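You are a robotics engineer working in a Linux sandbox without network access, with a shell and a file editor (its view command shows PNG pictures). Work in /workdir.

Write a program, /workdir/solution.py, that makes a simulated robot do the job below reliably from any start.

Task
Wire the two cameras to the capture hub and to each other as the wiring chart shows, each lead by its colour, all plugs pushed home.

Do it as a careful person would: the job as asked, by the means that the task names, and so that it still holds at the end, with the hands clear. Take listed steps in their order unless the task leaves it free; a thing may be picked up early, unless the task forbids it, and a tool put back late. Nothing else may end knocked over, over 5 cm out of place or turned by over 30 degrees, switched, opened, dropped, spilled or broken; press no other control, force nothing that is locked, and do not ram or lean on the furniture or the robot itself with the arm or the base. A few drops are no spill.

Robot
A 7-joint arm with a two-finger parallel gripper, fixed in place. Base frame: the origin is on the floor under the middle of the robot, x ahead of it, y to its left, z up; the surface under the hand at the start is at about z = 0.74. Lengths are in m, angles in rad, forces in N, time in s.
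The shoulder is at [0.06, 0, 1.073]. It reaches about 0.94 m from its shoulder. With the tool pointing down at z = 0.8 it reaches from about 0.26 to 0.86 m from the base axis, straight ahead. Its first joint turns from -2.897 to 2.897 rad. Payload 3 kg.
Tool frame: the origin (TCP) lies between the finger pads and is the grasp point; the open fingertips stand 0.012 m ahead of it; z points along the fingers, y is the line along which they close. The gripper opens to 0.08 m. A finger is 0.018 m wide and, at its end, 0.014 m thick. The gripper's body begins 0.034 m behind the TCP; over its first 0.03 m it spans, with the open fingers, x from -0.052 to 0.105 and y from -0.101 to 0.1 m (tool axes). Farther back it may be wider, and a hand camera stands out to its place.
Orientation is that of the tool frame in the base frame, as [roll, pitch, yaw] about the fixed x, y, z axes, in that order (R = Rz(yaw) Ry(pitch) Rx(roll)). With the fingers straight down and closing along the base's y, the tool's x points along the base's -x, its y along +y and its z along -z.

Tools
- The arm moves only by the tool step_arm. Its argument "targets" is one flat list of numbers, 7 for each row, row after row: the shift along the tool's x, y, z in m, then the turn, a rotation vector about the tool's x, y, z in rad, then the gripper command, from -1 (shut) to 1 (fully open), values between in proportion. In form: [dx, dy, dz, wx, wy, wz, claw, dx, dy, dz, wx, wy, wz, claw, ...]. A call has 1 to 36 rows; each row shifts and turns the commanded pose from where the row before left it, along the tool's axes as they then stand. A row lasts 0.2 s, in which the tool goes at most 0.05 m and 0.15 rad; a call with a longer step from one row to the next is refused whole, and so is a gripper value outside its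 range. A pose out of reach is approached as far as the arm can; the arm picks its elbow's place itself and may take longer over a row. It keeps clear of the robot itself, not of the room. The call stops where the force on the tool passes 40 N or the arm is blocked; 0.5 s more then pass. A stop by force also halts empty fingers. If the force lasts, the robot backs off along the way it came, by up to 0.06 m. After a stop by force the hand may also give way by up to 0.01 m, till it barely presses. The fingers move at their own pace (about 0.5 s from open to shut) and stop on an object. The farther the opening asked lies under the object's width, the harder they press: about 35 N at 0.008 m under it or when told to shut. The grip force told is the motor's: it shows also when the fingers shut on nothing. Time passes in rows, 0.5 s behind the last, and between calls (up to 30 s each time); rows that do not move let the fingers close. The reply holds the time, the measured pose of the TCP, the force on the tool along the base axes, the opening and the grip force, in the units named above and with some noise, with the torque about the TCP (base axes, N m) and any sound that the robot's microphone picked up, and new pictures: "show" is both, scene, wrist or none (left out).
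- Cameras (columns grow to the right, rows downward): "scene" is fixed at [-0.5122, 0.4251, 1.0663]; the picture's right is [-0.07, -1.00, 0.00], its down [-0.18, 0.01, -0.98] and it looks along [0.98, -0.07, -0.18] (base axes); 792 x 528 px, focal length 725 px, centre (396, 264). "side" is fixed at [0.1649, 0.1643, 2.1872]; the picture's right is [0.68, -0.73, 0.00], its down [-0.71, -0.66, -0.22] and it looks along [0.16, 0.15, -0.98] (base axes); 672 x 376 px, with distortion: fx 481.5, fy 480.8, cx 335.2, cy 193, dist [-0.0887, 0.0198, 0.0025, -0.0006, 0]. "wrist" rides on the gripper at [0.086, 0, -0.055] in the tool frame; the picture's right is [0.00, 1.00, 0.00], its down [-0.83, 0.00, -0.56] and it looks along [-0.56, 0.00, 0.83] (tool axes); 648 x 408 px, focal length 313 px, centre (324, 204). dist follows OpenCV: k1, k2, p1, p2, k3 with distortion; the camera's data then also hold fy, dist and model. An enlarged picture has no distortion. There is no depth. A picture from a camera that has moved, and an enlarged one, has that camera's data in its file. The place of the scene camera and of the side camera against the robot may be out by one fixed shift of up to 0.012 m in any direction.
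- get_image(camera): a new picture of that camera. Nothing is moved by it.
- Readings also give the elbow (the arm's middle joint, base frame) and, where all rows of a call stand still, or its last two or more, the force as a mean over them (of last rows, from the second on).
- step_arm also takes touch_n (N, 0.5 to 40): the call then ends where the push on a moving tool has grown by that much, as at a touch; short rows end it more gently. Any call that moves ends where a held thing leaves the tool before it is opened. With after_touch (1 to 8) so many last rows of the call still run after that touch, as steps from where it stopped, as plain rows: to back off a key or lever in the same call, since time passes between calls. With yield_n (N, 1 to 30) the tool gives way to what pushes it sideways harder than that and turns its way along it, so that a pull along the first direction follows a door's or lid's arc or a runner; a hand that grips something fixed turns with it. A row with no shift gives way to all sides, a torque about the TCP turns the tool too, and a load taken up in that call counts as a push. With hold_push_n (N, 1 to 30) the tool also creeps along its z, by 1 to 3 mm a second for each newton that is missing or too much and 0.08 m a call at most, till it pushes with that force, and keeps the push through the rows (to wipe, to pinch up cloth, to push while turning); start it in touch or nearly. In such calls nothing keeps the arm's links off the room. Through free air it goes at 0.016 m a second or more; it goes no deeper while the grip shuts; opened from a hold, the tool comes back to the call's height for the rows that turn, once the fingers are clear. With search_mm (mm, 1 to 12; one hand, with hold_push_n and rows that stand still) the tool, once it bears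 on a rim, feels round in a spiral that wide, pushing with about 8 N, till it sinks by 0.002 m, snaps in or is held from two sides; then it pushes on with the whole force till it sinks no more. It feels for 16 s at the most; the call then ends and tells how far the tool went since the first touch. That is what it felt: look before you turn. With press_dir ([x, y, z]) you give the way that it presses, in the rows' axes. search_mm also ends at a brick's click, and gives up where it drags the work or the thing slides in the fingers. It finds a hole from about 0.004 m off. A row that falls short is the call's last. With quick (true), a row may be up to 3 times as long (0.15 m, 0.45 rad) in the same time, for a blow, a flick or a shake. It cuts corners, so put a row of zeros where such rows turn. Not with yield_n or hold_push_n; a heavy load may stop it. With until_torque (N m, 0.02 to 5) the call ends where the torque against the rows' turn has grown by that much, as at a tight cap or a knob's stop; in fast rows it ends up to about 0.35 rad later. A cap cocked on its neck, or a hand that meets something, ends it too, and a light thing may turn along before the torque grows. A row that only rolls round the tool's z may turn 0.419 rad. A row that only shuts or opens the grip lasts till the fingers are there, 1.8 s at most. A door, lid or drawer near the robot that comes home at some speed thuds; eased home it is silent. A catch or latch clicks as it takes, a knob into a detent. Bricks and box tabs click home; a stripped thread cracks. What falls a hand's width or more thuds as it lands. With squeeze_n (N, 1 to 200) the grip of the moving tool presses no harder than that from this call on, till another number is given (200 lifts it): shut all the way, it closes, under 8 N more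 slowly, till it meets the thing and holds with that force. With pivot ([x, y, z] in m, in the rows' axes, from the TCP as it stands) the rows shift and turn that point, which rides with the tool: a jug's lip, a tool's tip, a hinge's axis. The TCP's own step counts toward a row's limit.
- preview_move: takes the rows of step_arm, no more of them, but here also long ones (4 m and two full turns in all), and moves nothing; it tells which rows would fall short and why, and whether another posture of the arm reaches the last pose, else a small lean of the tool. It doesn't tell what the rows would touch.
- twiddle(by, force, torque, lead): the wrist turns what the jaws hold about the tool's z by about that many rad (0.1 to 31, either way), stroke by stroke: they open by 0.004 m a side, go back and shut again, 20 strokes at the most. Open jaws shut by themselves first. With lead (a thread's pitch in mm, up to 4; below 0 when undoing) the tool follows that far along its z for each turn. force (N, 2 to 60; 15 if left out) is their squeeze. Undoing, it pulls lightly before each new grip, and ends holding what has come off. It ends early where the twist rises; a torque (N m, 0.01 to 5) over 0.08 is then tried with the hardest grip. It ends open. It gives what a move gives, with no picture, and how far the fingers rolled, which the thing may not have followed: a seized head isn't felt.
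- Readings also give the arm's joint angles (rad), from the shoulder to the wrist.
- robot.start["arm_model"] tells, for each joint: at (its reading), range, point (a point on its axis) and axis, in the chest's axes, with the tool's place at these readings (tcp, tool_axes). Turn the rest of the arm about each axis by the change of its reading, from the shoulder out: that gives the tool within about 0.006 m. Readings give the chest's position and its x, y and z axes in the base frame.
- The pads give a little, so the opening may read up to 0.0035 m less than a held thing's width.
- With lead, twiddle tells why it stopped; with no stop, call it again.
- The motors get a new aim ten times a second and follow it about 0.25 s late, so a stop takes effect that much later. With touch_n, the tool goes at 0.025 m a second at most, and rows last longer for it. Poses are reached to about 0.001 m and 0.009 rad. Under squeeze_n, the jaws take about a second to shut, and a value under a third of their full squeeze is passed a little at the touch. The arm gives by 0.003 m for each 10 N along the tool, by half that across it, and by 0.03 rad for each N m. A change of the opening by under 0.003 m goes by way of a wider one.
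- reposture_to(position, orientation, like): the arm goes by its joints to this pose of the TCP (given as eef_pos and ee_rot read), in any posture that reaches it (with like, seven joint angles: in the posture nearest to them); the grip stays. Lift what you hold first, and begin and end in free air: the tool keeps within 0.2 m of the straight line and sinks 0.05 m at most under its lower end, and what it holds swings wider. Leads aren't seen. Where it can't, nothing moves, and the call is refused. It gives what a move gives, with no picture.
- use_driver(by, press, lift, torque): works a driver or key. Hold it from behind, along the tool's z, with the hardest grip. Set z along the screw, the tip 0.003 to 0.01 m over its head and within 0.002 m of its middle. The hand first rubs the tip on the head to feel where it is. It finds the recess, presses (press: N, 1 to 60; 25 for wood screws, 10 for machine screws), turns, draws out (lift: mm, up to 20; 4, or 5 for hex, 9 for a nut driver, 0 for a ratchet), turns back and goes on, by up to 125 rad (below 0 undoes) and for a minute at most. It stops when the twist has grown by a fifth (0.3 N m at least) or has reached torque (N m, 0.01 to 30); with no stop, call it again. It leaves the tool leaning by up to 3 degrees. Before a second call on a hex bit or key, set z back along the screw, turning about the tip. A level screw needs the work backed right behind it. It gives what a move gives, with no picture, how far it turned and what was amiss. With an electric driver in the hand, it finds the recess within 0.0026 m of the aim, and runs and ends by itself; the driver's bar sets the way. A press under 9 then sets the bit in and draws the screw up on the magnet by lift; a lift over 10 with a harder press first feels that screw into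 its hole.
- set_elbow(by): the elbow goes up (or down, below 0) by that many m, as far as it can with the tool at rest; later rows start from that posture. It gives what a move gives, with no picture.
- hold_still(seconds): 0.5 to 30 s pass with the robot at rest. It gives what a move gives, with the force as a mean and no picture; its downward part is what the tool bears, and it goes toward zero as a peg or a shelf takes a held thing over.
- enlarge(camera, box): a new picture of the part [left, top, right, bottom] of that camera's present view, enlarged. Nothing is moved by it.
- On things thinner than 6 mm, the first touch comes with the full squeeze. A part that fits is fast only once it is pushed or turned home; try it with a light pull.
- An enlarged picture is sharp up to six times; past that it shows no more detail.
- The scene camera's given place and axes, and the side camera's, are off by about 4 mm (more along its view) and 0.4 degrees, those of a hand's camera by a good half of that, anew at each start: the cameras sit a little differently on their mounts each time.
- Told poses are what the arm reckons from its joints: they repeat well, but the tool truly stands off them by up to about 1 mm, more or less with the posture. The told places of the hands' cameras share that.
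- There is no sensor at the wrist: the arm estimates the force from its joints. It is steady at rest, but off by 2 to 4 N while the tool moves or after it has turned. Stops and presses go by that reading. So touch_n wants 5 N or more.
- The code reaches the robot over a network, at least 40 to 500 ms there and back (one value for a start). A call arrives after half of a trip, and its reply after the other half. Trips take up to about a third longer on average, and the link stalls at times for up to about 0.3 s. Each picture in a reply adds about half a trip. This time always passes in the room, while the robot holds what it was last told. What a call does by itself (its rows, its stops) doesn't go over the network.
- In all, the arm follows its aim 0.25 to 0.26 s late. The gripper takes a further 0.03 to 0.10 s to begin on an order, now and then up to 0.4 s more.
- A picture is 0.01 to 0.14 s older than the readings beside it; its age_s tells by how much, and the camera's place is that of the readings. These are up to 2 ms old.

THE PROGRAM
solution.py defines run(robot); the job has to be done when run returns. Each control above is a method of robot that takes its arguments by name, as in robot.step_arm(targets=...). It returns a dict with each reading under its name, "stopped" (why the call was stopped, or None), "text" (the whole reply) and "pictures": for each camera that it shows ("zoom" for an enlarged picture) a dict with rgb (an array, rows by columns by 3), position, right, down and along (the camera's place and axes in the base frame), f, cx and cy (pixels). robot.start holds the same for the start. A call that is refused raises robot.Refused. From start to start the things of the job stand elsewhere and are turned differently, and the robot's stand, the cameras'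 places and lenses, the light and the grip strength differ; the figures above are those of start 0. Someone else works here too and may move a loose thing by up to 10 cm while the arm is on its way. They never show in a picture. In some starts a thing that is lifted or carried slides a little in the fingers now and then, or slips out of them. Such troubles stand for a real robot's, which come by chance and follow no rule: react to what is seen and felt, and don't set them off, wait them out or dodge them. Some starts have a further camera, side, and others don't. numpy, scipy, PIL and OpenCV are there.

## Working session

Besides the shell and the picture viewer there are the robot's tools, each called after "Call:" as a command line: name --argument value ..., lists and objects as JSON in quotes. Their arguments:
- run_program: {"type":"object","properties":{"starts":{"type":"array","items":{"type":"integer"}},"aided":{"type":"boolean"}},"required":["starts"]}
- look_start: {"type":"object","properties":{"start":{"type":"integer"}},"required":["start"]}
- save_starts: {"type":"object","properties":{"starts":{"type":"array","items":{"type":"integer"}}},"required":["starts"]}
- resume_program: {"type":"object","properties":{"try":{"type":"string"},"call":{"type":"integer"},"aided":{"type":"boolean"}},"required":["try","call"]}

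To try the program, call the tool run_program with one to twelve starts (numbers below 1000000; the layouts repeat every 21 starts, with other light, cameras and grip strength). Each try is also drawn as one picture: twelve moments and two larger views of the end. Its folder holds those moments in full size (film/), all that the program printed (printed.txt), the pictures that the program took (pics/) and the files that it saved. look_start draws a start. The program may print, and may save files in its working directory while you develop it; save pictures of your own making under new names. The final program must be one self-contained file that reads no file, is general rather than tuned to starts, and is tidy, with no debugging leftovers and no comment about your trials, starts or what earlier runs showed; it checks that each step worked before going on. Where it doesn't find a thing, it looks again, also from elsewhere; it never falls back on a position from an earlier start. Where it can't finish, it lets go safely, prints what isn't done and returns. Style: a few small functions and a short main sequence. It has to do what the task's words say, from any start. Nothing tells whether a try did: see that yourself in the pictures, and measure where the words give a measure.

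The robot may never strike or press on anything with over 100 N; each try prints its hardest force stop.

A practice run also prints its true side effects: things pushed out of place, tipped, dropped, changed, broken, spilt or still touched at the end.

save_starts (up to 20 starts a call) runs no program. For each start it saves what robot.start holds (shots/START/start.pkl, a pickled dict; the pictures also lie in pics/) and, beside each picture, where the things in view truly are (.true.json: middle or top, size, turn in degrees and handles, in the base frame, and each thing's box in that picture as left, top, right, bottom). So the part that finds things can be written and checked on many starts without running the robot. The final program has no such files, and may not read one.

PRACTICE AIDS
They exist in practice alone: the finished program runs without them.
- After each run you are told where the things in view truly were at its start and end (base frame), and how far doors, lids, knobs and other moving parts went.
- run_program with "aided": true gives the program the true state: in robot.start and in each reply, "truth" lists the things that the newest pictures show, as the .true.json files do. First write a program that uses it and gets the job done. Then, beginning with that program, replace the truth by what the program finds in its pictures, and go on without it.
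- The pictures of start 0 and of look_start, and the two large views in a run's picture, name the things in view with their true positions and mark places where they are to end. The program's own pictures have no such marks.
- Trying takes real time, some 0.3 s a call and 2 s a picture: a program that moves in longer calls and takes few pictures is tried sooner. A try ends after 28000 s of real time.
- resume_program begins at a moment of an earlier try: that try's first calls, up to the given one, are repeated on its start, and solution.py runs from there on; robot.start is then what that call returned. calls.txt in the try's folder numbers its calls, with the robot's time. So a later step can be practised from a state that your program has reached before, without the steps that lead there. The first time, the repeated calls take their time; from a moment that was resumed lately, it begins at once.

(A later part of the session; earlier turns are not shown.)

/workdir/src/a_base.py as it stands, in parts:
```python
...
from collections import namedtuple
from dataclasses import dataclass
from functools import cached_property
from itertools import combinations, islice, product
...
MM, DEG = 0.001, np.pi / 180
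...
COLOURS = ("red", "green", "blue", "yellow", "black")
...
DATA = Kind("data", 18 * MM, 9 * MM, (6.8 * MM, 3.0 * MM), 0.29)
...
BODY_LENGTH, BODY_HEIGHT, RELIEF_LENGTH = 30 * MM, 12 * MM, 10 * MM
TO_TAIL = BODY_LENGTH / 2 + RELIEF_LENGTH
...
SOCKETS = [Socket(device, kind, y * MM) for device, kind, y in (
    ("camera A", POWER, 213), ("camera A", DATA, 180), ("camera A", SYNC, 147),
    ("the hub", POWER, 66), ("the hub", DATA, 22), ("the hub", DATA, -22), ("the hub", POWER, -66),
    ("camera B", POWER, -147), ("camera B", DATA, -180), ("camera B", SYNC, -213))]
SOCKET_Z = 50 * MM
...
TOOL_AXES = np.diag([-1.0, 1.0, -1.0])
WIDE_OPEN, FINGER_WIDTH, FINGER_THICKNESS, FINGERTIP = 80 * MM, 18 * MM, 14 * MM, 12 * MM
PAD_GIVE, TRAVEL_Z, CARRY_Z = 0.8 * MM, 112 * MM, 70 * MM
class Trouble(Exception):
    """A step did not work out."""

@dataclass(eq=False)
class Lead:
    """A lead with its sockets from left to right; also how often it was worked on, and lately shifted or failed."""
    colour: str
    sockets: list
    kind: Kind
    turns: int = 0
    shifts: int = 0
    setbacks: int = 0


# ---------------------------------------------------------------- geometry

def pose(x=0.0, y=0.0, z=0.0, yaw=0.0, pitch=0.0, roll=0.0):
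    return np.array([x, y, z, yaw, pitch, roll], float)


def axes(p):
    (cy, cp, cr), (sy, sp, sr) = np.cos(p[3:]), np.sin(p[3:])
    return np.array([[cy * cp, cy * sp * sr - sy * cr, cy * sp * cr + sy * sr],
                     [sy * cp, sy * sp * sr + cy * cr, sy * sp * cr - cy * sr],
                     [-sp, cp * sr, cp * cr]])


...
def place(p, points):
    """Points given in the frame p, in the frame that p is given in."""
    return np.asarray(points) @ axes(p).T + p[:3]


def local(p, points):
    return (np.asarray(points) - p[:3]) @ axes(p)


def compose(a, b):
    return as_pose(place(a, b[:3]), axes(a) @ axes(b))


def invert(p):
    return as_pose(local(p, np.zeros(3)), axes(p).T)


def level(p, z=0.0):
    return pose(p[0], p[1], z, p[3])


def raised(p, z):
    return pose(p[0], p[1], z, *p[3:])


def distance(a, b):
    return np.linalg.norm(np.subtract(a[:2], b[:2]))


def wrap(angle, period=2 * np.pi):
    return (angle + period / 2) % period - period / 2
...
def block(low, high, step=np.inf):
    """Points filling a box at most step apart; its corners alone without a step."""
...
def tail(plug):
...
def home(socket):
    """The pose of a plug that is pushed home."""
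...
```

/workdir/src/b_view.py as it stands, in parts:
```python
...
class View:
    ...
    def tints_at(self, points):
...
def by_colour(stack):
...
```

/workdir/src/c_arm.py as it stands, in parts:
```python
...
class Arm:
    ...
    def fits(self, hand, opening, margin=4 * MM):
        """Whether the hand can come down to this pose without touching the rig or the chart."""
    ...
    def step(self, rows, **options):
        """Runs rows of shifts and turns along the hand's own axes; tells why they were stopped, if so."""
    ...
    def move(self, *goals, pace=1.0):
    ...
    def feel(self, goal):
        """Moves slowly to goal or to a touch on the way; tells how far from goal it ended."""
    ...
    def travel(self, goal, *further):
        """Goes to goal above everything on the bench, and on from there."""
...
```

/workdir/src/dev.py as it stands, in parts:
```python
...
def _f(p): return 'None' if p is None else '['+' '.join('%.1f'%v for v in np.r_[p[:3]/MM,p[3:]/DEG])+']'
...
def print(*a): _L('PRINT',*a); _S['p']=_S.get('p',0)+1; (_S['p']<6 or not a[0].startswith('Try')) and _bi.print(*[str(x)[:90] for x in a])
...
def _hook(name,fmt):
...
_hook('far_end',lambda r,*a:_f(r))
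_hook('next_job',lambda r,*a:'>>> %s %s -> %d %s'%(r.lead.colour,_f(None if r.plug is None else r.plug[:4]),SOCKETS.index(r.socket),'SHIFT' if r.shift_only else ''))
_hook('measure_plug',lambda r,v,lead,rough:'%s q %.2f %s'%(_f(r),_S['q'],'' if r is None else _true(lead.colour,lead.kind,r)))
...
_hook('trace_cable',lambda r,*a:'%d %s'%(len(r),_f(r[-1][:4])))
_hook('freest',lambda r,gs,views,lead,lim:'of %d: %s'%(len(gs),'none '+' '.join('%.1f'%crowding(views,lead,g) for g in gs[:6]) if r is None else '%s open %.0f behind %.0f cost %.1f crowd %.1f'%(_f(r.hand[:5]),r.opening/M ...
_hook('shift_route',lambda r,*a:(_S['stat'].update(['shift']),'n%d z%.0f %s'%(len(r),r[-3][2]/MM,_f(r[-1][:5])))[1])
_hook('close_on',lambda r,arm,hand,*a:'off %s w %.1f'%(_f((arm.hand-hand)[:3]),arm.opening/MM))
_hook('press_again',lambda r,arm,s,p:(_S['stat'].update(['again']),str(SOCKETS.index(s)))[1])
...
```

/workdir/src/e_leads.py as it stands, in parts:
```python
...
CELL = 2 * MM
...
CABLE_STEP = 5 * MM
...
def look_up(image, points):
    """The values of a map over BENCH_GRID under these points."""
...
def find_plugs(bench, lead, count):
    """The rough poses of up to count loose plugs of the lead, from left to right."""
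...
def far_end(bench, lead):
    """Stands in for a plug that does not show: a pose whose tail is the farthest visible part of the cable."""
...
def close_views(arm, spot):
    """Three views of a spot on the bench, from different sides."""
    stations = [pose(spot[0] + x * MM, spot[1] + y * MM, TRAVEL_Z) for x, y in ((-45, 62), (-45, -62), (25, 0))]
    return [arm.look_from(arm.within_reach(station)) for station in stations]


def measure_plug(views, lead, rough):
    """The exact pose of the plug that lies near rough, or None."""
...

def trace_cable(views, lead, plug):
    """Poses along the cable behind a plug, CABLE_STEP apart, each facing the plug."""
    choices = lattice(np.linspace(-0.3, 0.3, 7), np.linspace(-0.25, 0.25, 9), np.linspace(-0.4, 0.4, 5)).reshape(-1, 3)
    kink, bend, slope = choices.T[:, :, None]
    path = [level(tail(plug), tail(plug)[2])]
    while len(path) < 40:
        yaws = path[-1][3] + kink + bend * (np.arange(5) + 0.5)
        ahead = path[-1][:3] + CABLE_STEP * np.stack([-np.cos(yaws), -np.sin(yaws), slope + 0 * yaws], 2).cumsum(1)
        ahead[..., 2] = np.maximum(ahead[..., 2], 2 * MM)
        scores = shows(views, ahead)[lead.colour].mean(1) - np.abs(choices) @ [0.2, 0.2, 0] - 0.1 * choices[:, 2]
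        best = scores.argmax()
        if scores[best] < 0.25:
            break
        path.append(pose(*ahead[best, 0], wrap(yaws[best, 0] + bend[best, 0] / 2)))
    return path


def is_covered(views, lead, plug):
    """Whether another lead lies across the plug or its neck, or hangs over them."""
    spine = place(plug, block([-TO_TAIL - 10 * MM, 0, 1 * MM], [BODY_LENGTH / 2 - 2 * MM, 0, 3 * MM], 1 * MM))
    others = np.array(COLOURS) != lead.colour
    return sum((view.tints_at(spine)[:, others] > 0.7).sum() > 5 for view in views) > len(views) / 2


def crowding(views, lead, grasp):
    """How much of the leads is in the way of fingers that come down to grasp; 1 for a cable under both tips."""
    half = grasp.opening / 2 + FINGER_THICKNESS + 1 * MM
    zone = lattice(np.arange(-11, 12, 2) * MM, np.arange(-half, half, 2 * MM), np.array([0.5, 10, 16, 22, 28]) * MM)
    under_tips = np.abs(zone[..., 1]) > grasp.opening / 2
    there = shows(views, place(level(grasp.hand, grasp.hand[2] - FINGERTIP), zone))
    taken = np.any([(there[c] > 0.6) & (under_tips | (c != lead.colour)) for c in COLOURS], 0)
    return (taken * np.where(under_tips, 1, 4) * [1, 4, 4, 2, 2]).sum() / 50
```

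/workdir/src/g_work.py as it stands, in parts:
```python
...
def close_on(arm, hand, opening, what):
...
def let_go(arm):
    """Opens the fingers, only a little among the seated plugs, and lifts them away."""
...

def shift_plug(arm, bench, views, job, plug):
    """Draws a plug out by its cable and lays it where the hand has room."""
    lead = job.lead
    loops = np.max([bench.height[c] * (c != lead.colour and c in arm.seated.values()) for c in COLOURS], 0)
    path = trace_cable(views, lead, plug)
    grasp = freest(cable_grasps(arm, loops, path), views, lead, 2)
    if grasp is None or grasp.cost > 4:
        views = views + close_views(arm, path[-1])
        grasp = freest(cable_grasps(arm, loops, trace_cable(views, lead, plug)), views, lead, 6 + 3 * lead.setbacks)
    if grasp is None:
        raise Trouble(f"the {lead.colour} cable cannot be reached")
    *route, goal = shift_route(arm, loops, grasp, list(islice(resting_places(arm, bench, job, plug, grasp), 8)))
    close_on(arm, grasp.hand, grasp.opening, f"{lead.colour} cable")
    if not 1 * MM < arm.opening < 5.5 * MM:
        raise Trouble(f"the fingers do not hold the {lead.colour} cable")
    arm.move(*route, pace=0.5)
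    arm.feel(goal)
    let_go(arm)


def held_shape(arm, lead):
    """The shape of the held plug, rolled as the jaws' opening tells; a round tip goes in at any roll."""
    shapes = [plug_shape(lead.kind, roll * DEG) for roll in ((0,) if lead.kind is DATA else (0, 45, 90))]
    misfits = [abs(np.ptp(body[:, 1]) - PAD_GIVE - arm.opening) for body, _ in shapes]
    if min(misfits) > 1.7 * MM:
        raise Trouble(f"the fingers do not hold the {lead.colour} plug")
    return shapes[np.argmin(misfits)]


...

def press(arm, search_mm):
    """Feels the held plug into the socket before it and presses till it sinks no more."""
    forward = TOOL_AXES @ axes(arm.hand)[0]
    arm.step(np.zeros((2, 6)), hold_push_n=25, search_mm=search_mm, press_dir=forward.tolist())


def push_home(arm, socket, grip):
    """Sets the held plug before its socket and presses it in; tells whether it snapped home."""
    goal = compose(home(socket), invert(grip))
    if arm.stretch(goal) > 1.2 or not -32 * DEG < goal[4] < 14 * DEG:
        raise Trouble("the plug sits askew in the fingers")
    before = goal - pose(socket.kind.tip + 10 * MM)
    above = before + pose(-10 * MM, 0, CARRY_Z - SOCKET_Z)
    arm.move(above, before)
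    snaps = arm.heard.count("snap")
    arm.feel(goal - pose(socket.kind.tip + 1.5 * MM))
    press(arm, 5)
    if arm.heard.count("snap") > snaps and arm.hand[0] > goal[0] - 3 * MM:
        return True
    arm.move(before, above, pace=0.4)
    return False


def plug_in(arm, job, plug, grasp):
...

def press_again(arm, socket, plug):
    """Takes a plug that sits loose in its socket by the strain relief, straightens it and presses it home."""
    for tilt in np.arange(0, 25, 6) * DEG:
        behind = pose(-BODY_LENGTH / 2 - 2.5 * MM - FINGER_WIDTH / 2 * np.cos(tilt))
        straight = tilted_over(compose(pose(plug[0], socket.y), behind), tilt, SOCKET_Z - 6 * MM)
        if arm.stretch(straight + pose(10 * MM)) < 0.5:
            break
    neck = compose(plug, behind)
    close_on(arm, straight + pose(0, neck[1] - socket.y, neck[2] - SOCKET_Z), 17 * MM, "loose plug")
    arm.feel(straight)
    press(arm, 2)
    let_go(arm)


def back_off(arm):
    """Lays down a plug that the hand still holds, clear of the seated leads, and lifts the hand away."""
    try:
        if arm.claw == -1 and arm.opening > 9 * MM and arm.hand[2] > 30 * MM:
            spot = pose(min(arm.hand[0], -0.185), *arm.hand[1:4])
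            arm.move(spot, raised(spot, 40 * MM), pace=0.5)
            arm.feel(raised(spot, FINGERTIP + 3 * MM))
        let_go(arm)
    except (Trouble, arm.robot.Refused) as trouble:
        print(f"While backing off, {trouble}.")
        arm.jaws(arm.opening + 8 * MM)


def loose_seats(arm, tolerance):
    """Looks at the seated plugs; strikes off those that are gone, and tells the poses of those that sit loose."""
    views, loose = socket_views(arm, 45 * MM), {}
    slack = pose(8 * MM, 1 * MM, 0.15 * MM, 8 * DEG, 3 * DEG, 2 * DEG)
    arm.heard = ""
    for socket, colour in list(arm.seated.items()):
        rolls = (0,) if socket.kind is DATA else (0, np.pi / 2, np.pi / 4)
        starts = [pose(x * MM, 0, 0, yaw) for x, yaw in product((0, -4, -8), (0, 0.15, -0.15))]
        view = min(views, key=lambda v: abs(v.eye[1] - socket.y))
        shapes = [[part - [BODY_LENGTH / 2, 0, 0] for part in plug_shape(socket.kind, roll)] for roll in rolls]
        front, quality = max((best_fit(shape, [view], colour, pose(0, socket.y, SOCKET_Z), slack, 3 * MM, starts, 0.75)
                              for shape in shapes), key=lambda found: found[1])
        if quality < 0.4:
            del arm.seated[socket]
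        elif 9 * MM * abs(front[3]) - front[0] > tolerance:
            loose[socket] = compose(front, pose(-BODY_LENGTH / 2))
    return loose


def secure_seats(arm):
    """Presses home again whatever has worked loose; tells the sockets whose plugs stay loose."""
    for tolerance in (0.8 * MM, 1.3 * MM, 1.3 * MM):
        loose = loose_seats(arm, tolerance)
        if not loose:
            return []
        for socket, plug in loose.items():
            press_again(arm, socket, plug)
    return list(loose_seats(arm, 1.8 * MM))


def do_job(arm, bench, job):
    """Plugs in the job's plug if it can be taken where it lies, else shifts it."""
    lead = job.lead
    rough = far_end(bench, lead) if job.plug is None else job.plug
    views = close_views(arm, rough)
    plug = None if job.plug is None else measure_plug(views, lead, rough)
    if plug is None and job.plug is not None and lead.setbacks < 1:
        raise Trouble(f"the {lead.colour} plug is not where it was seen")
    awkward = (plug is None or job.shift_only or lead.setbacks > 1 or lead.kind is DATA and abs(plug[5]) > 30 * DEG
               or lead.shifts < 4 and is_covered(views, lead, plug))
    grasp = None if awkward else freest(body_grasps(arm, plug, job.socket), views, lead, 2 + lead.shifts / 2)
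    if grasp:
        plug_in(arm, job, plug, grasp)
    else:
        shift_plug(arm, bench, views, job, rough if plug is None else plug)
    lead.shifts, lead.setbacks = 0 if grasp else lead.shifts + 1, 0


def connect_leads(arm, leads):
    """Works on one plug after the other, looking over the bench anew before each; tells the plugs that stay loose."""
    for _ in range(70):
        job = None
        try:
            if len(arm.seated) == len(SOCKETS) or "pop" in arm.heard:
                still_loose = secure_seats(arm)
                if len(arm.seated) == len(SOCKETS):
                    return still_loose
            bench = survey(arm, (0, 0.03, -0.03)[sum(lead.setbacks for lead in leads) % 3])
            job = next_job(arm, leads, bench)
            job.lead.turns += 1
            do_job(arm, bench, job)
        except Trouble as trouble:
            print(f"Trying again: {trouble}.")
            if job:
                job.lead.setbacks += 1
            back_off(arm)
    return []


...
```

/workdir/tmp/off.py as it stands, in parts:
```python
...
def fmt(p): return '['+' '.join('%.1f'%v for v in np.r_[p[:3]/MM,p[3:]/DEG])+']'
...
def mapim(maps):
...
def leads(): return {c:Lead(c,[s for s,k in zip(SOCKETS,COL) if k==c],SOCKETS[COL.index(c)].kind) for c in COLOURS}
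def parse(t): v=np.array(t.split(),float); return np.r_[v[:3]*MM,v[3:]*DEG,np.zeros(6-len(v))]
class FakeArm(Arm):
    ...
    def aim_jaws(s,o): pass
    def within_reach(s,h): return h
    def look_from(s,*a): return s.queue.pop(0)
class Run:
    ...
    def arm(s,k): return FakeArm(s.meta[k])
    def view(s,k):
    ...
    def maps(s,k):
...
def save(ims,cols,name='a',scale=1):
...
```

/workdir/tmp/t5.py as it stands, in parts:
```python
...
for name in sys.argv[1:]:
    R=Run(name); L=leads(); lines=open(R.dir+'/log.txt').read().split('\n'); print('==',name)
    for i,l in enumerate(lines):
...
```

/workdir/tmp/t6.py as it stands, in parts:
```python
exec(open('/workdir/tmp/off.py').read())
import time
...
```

View /workdir/tmp/a.png

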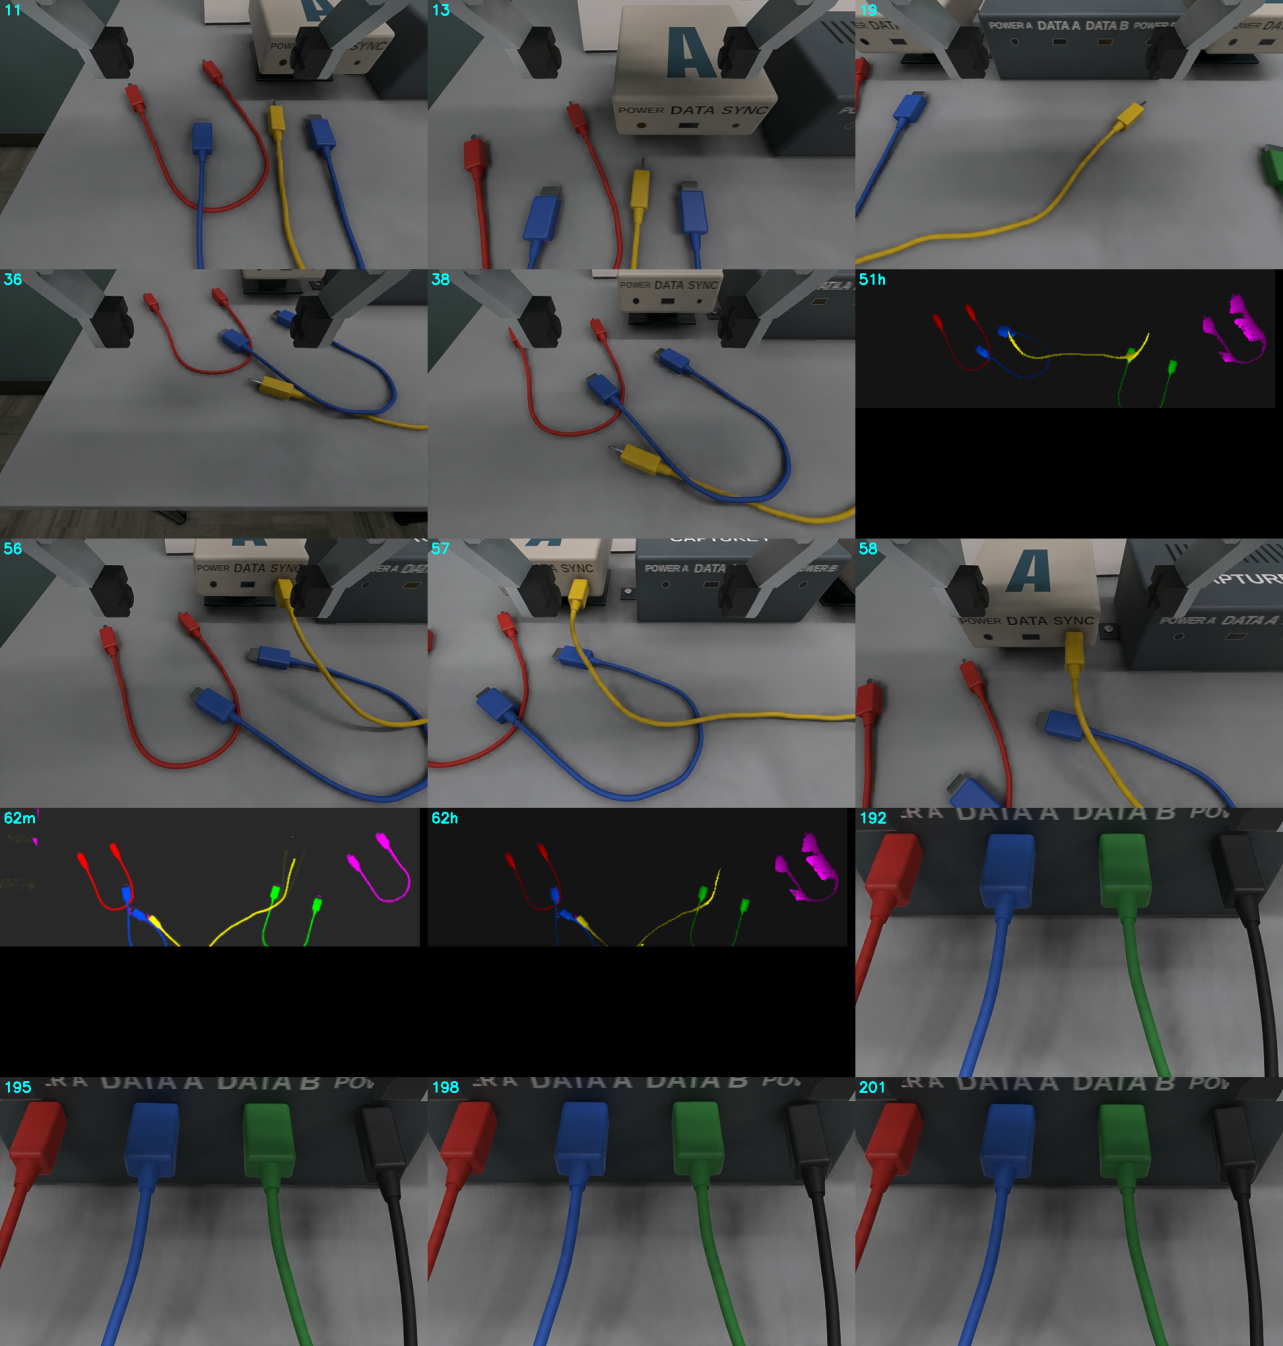

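```bash
cd /workdir
python - <<'E'
p='/workdir/src/a_base.py'; s=open(p).read()
s=s.replace("from dataclasses import dataclass\n","from dataclasses import dataclass, field\n")
a=s.index('@dataclass'); b=s.index('# ---------------------------------------------------------------- geometry')
s=s[:a]+'''@dataclass(eq=False)
class Lead:
    """A lead, its sockets from left to right, and how the work on it has gone."""
    colour: str
    sockets: list
    kind: Kind
    turns: int = 0  # jobs in all
    shifts: int = 0  # since a plug last went in
    setbacks: int = 0  # in a row
    cleared: list = field(default_factory=list)  # the sockets whose plugs were taken out of its way


'''+s[b:]
open(p,'w').write(s)

p='/workdir/src/e_leads.py'; s=open(p).read()
a=s.index('def is_covered'); b=s.index('def crowding')
s=s[:a]+'''def lying_on(views, lead, line):
    """The colours of the other leads that lie across a line of points 1 mm apart, or hang over it."""
    seen = np.array([view.tints_at(line) for view in views])
    hidden = by_colour(((seen > 0.7).sum(1) > 1).sum(0))
    return [colour for colour in COLOURS if colour != lead.colour and hidden[colour] > 1]


def is_covered(views, lead, plug):
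    spine = block([-TO_TAIL - 10 * MM, 0, 2 * MM], [BODY_LENGTH / 2 - 2 * MM, 0, 2 * MM], 1 * MM)
    return bool(lying_on(views, lead, place(plug, spine)))


'''+s[b:]
s=s.replace('''    stations = [pose(spot[0] + x * MM, spot[1] + y * MM, TRAVEL_Z) for x, y in ((-45, 62), (-45, -62), (25, 0))]
    return [arm.look_from(arm.within_reach(station)) for station in stations]
''','''    over = pose(max(spot[0], -0.22), spot[1], TRAVEL_Z)
    return [arm.look_from(arm.within_reach(over + pose(x * MM, y * MM))) for x, y in ((-45, 62), (-45, -62), (25, 0))]
''')
open(p,'w').write(s)
E
cat > src/f_plan.py <<'E'


# ---------------------------------------------------------------- choosing what to do

# plug is None where it does not show; mate_y is the y of the lead's other plug. A plug that
# is only to be shifted has clear_of: the sockets whose loop it is to leave.
Job = namedtuple("Job", "lead plug socket mate_y clear_of", defaults=[()])
# spot is the held part of the lead, a length behind the plug's middle.
Grasp = namedtuple("Grasp", "cost hand opening spot behind")


def under_loop(sockets, spot, margin):
    """Whether a spot lies within margin of where a lead will hang between these sockets."""
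    return bool(sockets) and spot[0] > -0.13 - margin and sockets[1].y - margin < spot[1] < sockets[0].y + margin


def jobs_for(arm, bench, lead):
    """The lead's loose plugs, each with its socket; the one that pulls the cable straightest goes first."""
    empty = arm.empty(lead.sockets)
    plugs = find_plugs(bench, lead, len(empty)) if lead.setbacks % 6 < 4 else []
    left, right = lead.sockets
    if len(plugs) == 2:
        jobs = [Job(lead, plugs[0], left, plugs[1][1]), Job(lead, plugs[1], right, plugs[0][1])]
        return jobs[::-1] if distance(home(right), plugs[0]) > distance(home(left), plugs[1]) else jobs
    socket = min(empty, key=lambda s: sum(distance(home(s), plug) for plug in plugs))
    return [Job(lead, plugs[0] if plugs else None, socket, left.y + right.y - socket.y)]


def next_job(arm, leads, bench):
    """Goes on with a lead that is begun, else with the widest; a lead that holds up the work waits for the others.

    First other plugs are shifted from under its loop, and its own second plug away from the devices.
    """
    unwired = [lead for lead in leads if arm.empty(lead.sockets)]
    lead = min(unwired, key=lambda c: (c.turns // 14, len(arm.empty(c.sockets)), c.sockets[1].y - c.sockets[0].y))
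    first, *second = jobs_for(arm, bench, lead)
    others = [job for other in unwired if other is not lead for job in jobs_for(arm, bench, other)]
    in_the_way = [job for job in others if job.plug is not None and under_loop(lead.sockets, job.plug, 25 * MM)]
    for job in in_the_way + [job for job in second if job.plug[0] > -50 * MM]:
        if job.socket not in lead.cleared:
            lead.cleared.append(job.socket)
            return job._replace(clear_of=lead.sockets)
    return first


def tilted_over(spot, tilt, tip_z):
    """The hand, tilted forward, with the middle of its fingertips over spot and their lowest edge at tip_z."""
    return compose(pose(spot[0], spot[1], tip_z + FINGER_WIDTH / 2 * np.sin(tilt), spot[3], -tilt), pose(z=FINGERTIP))


def body_grasps(arm, plug, socket):
    """The ways to take a plug by its body that also serve to push it into the socket."""
    opening, unrolled = socket.kind.width + 10 * MM, pose(*plug[:5])
    for tilt, back, depth in product(np.arange(0, 25, 6) * DEG, (3 * MM, 7 * MM), (3.5 * MM, 1 * MM)):
        spot = compose(unrolled, pose(3 * MM * np.sin(tilt) - back))
        hand = tilted_over(spot, tilt, max(spot[2], BODY_HEIGHT / 2) - depth)
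        pushing = compose(home(socket), compose(invert(unrolled), hand))
        stretch = max(arm.stretch(hand), arm.stretch(pushing), 0)
        if stretch < 1 and -30 * DEG < pushing[4] < 12 * DEG and arm.fits(hand, opening):
            yield Grasp(tilt / (12 * DEG) + 2 * stretch + back / (8 * MM) - depth / (3 * MM), hand, opening, spot, back)


def cable_grasps(arm, spot, behind):
    """The ways to pinch a cable at spot: best on the bench, near its plug and square to it."""
    tip_z = max(spot[2] - 7 * MM, 1.5 * MM)
    for yaw in np.arange(-120, 121, 15) * DEG:
        twist = abs(wrap(yaw - spot[3], np.pi))
        opening = 15 * MM + 22 * MM * np.tan(twist)
        hands = (tilted_over(pose(*spot[:3], yaw), tilt * DEG, tip_z) for tilt in (0, 12, 24) if twist < 58 * DEG)
        for hand in islice((hand for hand in hands if arm.fits(hand, opening)), 1):
            cost = behind / (40 * MM) + (twist / (35 * DEG)) ** 2 - hand[4] / (24 * DEG) + tip_z / (10 * MM)
            yield Grasp(cost + abs(yaw) / np.pi, hand, opening, spot, behind)


def freest(grasps, views, lead, limit):
    """The best of the grasps that are crowded less than limit, with its crowding added to its cost; or None."""
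    rated = [(grasp, crowding(views, lead, grasp)) for grasp in grasps]
    free = [grasp._replace(cost=grasp.cost + 2 * crowded) for grasp, crowded in rated if crowded < limit]
    return min(free, key=lambda grasp: grasp.cost, default=None)


def resting_places(bench, barriers, job, plug):
    """Poses where a plug could be laid, each with a cost: best near by, in the open, and on its own side."""
    side = np.sign(2 * job.socket.y - sum(socket.y for socket in job.lead.sockets))
    clutter = (barriers > 0) + sum(image * (0.4 if c == job.lead.colour else 1) for c, image in bench.flat.items())
    room = block([-36 * MM, -28 * MM, 0], [28 * MM, 28 * MM, 0], CELL)
    for x, y, yaw in product(np.arange(-0.2, -0.05, 0.02), np.arange(-0.42, 0.37, 0.02), np.arange(-80, 81, 20) * DEG):
        target = pose(x, y, BODY_HEIGHT / 2, yaw)
        if 30 * MM < distance(target, plug) < 0.22 and not under_loop(job.clear_of, target, 45 * MM):
            effort = distance(target, plug) / 0.06 + (abs(yaw - plug[3]) + abs(yaw) / 2) / (90 * DEG)
            awkward = 2 * (side * (y - job.mate_y) < 30 * MM) + max(x + 0.1, 0) / 0.02 + 3 * (job.clear_of and x > -0.09 or 0)
            yield effort + awkward + look_up(clutter, place(target, room)).sum() / 25, target


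def cable_needed(a, b):
    """About how much cable it takes to join two poses that face away from it."""
    chord = b[:3] - a[:3]
    bends = np.abs(wrap(np.array([a[3] + np.pi, b[3]]) - np.arctan2(chord[1], chord[0])))
    return np.linalg.norm(chord) + 25 * MM * (bends - np.sin(bends)).sum()


def laying_pose(arm, lead, plug, grasp, target):
    """The hand's pose that lays the plug at target, or None if the cable does not allow it.

    Held near the plug, the cable carries it along stiffly; held farther off, it can only tow it.
    """
    towed, (ahead, aside, _) = grasp.behind > 90 * MM, local(target, plug[:3])
    if towed and abs(aside) > ahead / 2:
        return None
    spot = compose(target, pose(-grasp.behind) if towed else compose(invert(level(plug)), level(grasp.spot)))
    anchors = [tail(home(socket)) for socket in lead.sockets if socket in arm.seated]
    if spot[0] < -0.27 or any(cable_needed(anchor, spot) + grasp.behind > lead.kind.cable for anchor in anchors):
        return None
    flip = np.pi * round((grasp.hand[3] - grasp.spot[3]) / np.pi)
    spot[3] = grasp.hand[3] + wrap(spot[3] + flip - grasp.hand[3])
    return tilted_over(spot, -grasp.hand[4], 3 * MM)


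def waypoints(route, step):
    return [hand for a, b in zip(route, route[1:]) for hand in np.linspace(a, b, int(distance(a, b) / step) + 2)[1:]]


def snags(barriers, route):
    """Whether shut fingers would catch in a barrier on this way, or wind their cable round one by crossing it."""
    footprint = block([-10 * MM, -17 * MM, -FINGERTIP], [10 * MM, 17 * MM, -FINGERTIP], 3 * MM)
    tips = np.array([place(hand, footprint) for hand in waypoints(route, 8 * MM)])
    clear_below = tips[..., 2] * (np.abs(footprint[:, :2]).max(1) > 5 * MM)
    return (look_up(barriers, tips) > clear_below).sum() > 3


def shift_route(arm, barriers, grasp, goal, high):
    """A way from a pinch to goal, or None; it draws the plug out from under what covers it first, if it can."""
    lifted = grasp.hand + pose(z=6 * MM)
    drawn = lifted + pose(*axes(grasp.spot) @ [-50 * MM, 0, 0])
    z = 85 * MM if high else max(lifted[2] + 10 * MM, 30 * MM)
    for start in ([lifted, drawn], [lifted]):
        route = [*start, raised(start[-1], z), raised(goal, z), raised(goal, 30 * MM)]
        if (start[-1][0] > min(lifted[0] - 1 * MM, -0.24) and not snags(barriers, route[:len(start) + 2 - high])
                and all(arm.fits(hand, 4 * MM) for hand in waypoints(route, 20 * MM))):
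            return route
    return None


def plan_shift(arm, bench, views, job, plug):
    """A pinch of the cable, a way, and the pose that lays the plug down again where it is easy to take.

    The way crosses neither a seated lead nor one that lies on this one, unless the job cannot do without.
    """
    lead, path = job.lead, trace_cable(views, job.lead, plug)
    fixed = [*arm.seated.values(), *lying_on(views, lead, [p[:3] for p in waypoints([plug, *path], 1 * MM)])]
    barriers = np.max([bench.height[c] * (c in fixed and c != lead.colour) for c in COLOURS], 0)
    grasps = [freest(cable_grasps(arm, path[k], TO_TAIL + k * CABLE_STEP), views, lead, 3 + 3 * lead.setbacks)
              for k in range(3, len(path), 2)]
    pairs = product(filter(None, grasps), resting_places(bench, barriers, job, plug))
    options = sorted(((grasp.cost + cost, grasp, target) for grasp, (cost, target) in pairs), key=lambda o: o[0])
    for high in (False,) if job.clear_of else (False, True):
        for _, grasp, target in options[:8000]:
            goal = laying_pose(arm, lead, plug, grasp, target)
            route = goal is not None and shift_route(arm, barriers, grasp, goal, high)
            if route and arm.fits(goal, 30 * MM) and any(body_grasps(arm, target, job.socket)):
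                return grasp, route, goal
    raise Trouble(f"there is no way to shift the {lead.colour} plug")
E
python - <<'E'
p='/workdir/src/g_work.py'; s=open(p).read()
a=s.index('def shift_plug'); b=s.index('def held_shape')
s=s[:a]+'''def shift_plug(arm, bench, views, job, plug):
    """Draws a plug out by its cable and lays it where the hand has room."""
    views = views + close_views(arm, trace_cable(views, job.lead, plug)[:20][-1])
    grasp, route, goal = plan_shift(arm, bench, views, job, plug)
    close_on(arm, grasp.hand, grasp.opening, f"{job.lead.colour} cable")
    if not 1 * MM < arm.opening < 5.5 * MM:
        raise Trouble(f"the fingers do not hold the {job.lead.colour} cable")
    arm.move(*route, pace=0.5)
    arm.feel(goal)
    let_go(arm)


def topple(arm, views, lead, plug):
    """Tips a flat plug off its side by a push on its upper edge; tells whether the hand had room for that."""
    hand, opening = pose(*plug[:2], FINGERTIP + BODY_HEIGHT + 1.5 * MM, wrap(plug[3], np.pi)), 28 * MM
    pushed = compose(hand, pose(y=(-1) ** lead.shifts * 24 * MM))
    if not all(arm.fits(p, opening) and crowding(views, lead, Grasp(0, p, opening, p, 0)) < limit
               for p, limit in ((hand, 2), (pushed, 2))):
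        return False
    arm.aim_jaws(opening)
    arm.travel(hand + pose(z=28 * MM))
    if arm.feel(hand) < 3 * MM:
        arm.feel(pushed)
    let_go(arm)
    return True


'''+s[b:]
s=s.replace('''def press(arm, search_mm):
    """Feels the held plug into the socket before it and presses till it sinks no more."""
    forward = TOOL_AXES @ axes(arm.hand)[0]
    arm.step(np.zeros((2, 6)), hold_push_n=25, search_mm=search_mm, press_dir=forward.tolist())
''','''def press(arm, rows, **options):
    """Presses the held plug toward the devices."""
    arm.step(np.zeros((rows, 6)), hold_push_n=25, press_dir=(TOOL_AXES @ axes(arm.hand)[0]).tolist(), **options)
''')
s=s.replace("press(arm, 5)","press(arm, 2, search_mm=5)")
a=s.index('def press_again'); b=s.index('def back_off')
s=s[:a]+'''def press_again(arm, socket, plug):
    """Takes a plug that sits loose in its socket, straightens it and presses it home."""
    hands = [tilted_over(pose(plug[0] - 4 * MM, socket.y), tilt * DEG, SOCKET_Z - 3.5 * MM) for tilt in range(0, 25, 6)]
    straight = min(hands, key=lambda hand: max(arm.stretch(hand + pose(5 * MM)), 0.3))
    close_on(arm, straight + pose(y=plug[1] - socket.y, yaw=plug[3]), socket.kind.width + 5 * MM, "loose plug")
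    arm.feel(straight)
    press(arm, 12)
    let_go(arm)


'''+s[b:]
s=s.replace("rolls = (0,) if socket.kind is DATA else (0, np.pi / 2, np.pi / 4)","rolls = (0,) if socket.kind is DATA else (0, np.pi / 4)")
s=s.replace("for tolerance in (0.8 * MM, 1.3 * MM, 1.3 * MM):","for tolerance in (1.1 * MM, 1.5 * MM, 1.5 * MM):")
a=s.index('def do_job'); b=s.index('def connect_leads')
s=s[:a]+'''def do_job(arm, bench, job):
    """Plugs in the job's plug if it can be taken where it lies, else tips or shifts it."""
    lead = job.lead
    rough = far_end(bench, lead) if job.plug is None else job.plug
    views = close_views(arm, rough)
    plug = None if job.plug is None else measure_plug(views, lead, rough)
    if plug is None and job.plug is not None and lead.setbacks < 1:
        raise Trouble(f"the {lead.colour} plug is not where it was seen")
    free = not (plug is None or job.clear_of or lead.setbacks > 1 or lead.shifts < 4 and is_covered(views, lead, plug))
    on_side = free and lead.kind is DATA and abs(plug[5]) > 30 * DEG
    grasp = free and not on_side and freest(body_grasps(arm, plug, job.socket), views, lead, 2 + lead.shifts / 2)
    if grasp:
        plug_in(arm, job, plug, grasp)
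    elif not (on_side and lead.shifts % 3 < 2 and topple(arm, views, lead, plug)):
        shift_plug(arm, bench, views, job, rough if plug is None else plug)
    lead.shifts, lead.setbacks = 0 if grasp or job.clear_of else lead.shifts + 1, 0


'''+s[b:]
s=s.replace('''            if job:
                job.lead.setbacks += 1''','''            if job and not job.clear_of:
                job.lead.setbacks += 1''')
open(p,'w').write(s)
p='/workdir/src/dev.py'; s=open(p).read()
s=s.replace("'SHIFT' if r.shift_only else ''","'CLEAR' if r.clear_of else ''")
import re
a=s.index("_hook('freest'"); b=s.index("_hook('close_on'")
s=s[:a]+'''_hook('freest',lambda r,gs,views,lead,lim:None if lim%3==0 and lead.shifts!=2 else 'none' if r is None else None if r.behind>0.02 else '%s cost %.1f crowd %.1f'%(_f(r.hand[:5]),r.cost,crowding(views,lead,r)))
_hook('lying_on',lambda r,views,*a:str(r) if len(views)>3 else None)
_hook('plan_shift',lambda r,arm,bench,views,job,plug:(_S['stat'].update(['shift']),'%s open %.0f behind %.0f cost %.1f crowd %.1f n%d z%.0f -> %s'%(_f(r[0].hand[:5]),r[0].opening/MM,r[0].behind/MM,r[0].cost,crowding(views,job.lead,r[0]),len(r[1]),r[1][-2][2]/MM,_f(r[2][:4])))[1])
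_hook('topple',lambda r,*a:(_S['stat'].update(['topple']),str(r))[1])
'''+s[b:]
open(p,'w').write(s)
E
./build.sh dev
cat > tmp/t7.py <<'E'
# t7.py RUN:surveyidx:closeidx:colour ... : dry-run plan_shift on logged scenes
exec(open('/workdir/tmp/off.py').read())
import re,time
ims=[]
def px(p): return (int((0.53-p[1])/CELL*1.2),int((0.1-p[0])/CELL*1.2))
for name in sys.argv[1:]:
    R=Run(name); L=leads(); lines=open(R.dir+'/log.txt').read().split('\n'); print('==',name)
    for i,l in enumerate(lines):
        m=re.search(r'v(\d+) next_job >>> (\w+) \[(.*?)\] -> (\d) (\w*)',l)
        if not m: continue
        nxt=''.join(lines[i+1:i+7]).split('>>>')[0]
        if 'trace_cable' not in nxt or len(ims)>=20: continue
        k=int(m[1]); lead=L[m[2]]; rough=parse(m[3]); sock=SOCKETS[int(m[4])]
        b=R.maps(k-5); arm=R.arm(k); views=[R.view(j) for j in range(k,k+3)]
        job=[j for j in jobs_for(arm,b,lead) if j.socket==sock][0]._replace(clear_of=lead.sockets if m[5] else ())
        plug=measure_plug(views,lead,rough); t=time.time(); im=cv2.resize(mapim(b.flat),None,fx=1.2,fy=1.2)
        try:
            g,route,goal=plan_shift(arm,b,views,job,plug)
            print(k,lead.colour,m[5],is_covered(views,lead,plug),fmt(plug[:4]),fmt(g.hand[:5]),'%.0f'%(g.behind/MM),len(route),'z%.0f'%(route[-2][2]/MM),fmt(goal[:4]),'%.1fs'%(time.time()-t))
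            cv2.polylines(im,[np.array([px(p) for p in route]+[px(place(goal,[0.012,0,0]))])],False,(255,255,255),1); cv2.circle(im,px(g.hand),3,(255,255,255))
        except Trouble as e: print(k,lead.colour,e,'%.1fs'%(time.time()-t))
        cv2.circle(im,px(plug),9,(255,255,255)); cv2.putText(im,'%s:%d'%(name[-2:],k),(2,14),0,0.5,(255,255,0),1); ims.append(im[20:])
        cv2.putText(ims[-1],'%s:%d'%(name[-2:],k),(2,14),0,0.5,(255,255,0),1)
        if name.endswith('t3') and k>120: break
save(ims,2)
E
python tmp/t7.py 012_start0 012_start3
```

```text
1122 solution.py
== 012_start0
11 yellow SHIFT False [-31.2 213.8 6.6 -4.8] [-71.0 217.1 13.5 0.0 -0.0] 40 5 z30 [-160.0 340.0 15.0 0.0] 0.6s
19 yellow  False [-57.6 -47.2 5.6 -45.1] [-85.8 -18.9 13.5 -30.0 -0.0] 40 5 z30 [-130.6 -34.3 15.0 -40.0] 0.9s
36 yellow there is no way to shift the yellow plug 0.5s
56 blue  True [-54.9 153.7 6.1 74.5] [-73.1 94.7 15.1 30.0 -12.0] 60 5 z31 [-118.7 58.8 16.6 16.4] 3.4s
67 yellow  False [-187.1 139.3 6.0 42.7] [-243.4 82.6 13.5 45.0 -0.0] 80 4 z30 [-218.9 46.0 15.0 45.7] 0.6s
93 blue  False [-118.3 210.0 6.7 6.4] [-163.6 193.1 13.5 45.0 -0.0] 50 5 z30 [-186.8 148.3 15.0 38.7] 0.8s
128 red SHIFT False [14.8 335.8 5.6 -30.5] [-19.6 356.2 13.5 -30.0 -0.0] 40 5 z30 [-197.6 353.7 15.0 -20.0] 0.7s
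136 red  False [-30.9 278.3 5.9 11.3] [-70.0 270.0 13.5 0.0 -0.0] 40 5 z30 [-140.0 219.5 15.0 0.0] 0.8s
153 red  False [-172.1 195.2 6.6 69.5] [-184.4 157.2 13.5 90.0 -0.0] 40 5 z30 [-218.4 184.6 15.0 69.3] 1.0s
170 black SHIFT False [18.1 -436.5 6.2 35.9] [-14.3 -459.9 13.5 30.0 -0.0] 40 5 z30 [-170.6 -425.7 15.0 40.0] 0.6s
== 012_start3
29 blue SHIFT False [-36.9 303.6 6.1 5.0] [-76.8 300.1 13.5 0.0 -0.0] 40 5 z30 [-140.0 260.0 15.0 0.0] 0.5s
55 green SHIFT False [-11.2 -281.6 6.1 3.9] [-51.1 -284.4 13.5 15.0 -0.0] 40 5 z30 [-140.0 -320.0 15.0 -0.0] 0.6s
63 green  False [-18.7 -172.7 6.3 8.1] [-70.9 -178.3 15.1 0.0 -12.0] 50 4 z31 [-112.4 -138.3 16.6 -5.7] 1.4s
71 green  False [-93.4 -283.8 13.8 113.6] [-74.6 -326.7 13.5 -45.0 -0.0] 50 5 z30 [-203.4 -320.5 15.0 -120.0] 0.6s
79 green  False [-60.4 -270.9 13.5 -46.1] [-84.1 -243.6 37.9 -30.0 -0.0] 40 5 z54 [-126.4 -215.4 15.0 -44.3] 0.7s
87 green  False [-203.5 -245.9 9.2 -97.6] [-197.7 -206.3 17.6 75.0 -0.0] 40 5 z34 [-166.3 -220.5 15.0 92.8] 0.7s
95 green  False [-214.2 -130.2 9.9 -109.0] [-200.0 -92.9 17.2 60.0 -0.0] 40 5 z33 [-205.7 -0.5 15.0 95.0] 0.7s
112 green  False [-172.3 -185.7 9.7 -101.1] [-164.8 -146.4 17.0 75.0 -0.0] 40 5 z33 [-207.2 -100.7 15.0 95.0] 0.7s
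120 green  False [-105.6 -202.9 10.2 -56.5] [-128.7 -135.3 21.2 -105.0 -24.0] 70 4 z37 [-200.6 -81.8 17.6 -96.6] 0.9s
139 green  False [-105.3 -202.8 9.6 -56.0] [-129.9 -140.4 19.1 90.0 -0.0] 70 4 z35 [-200.2 -76.1 15.0 62.7] 0.8s
```

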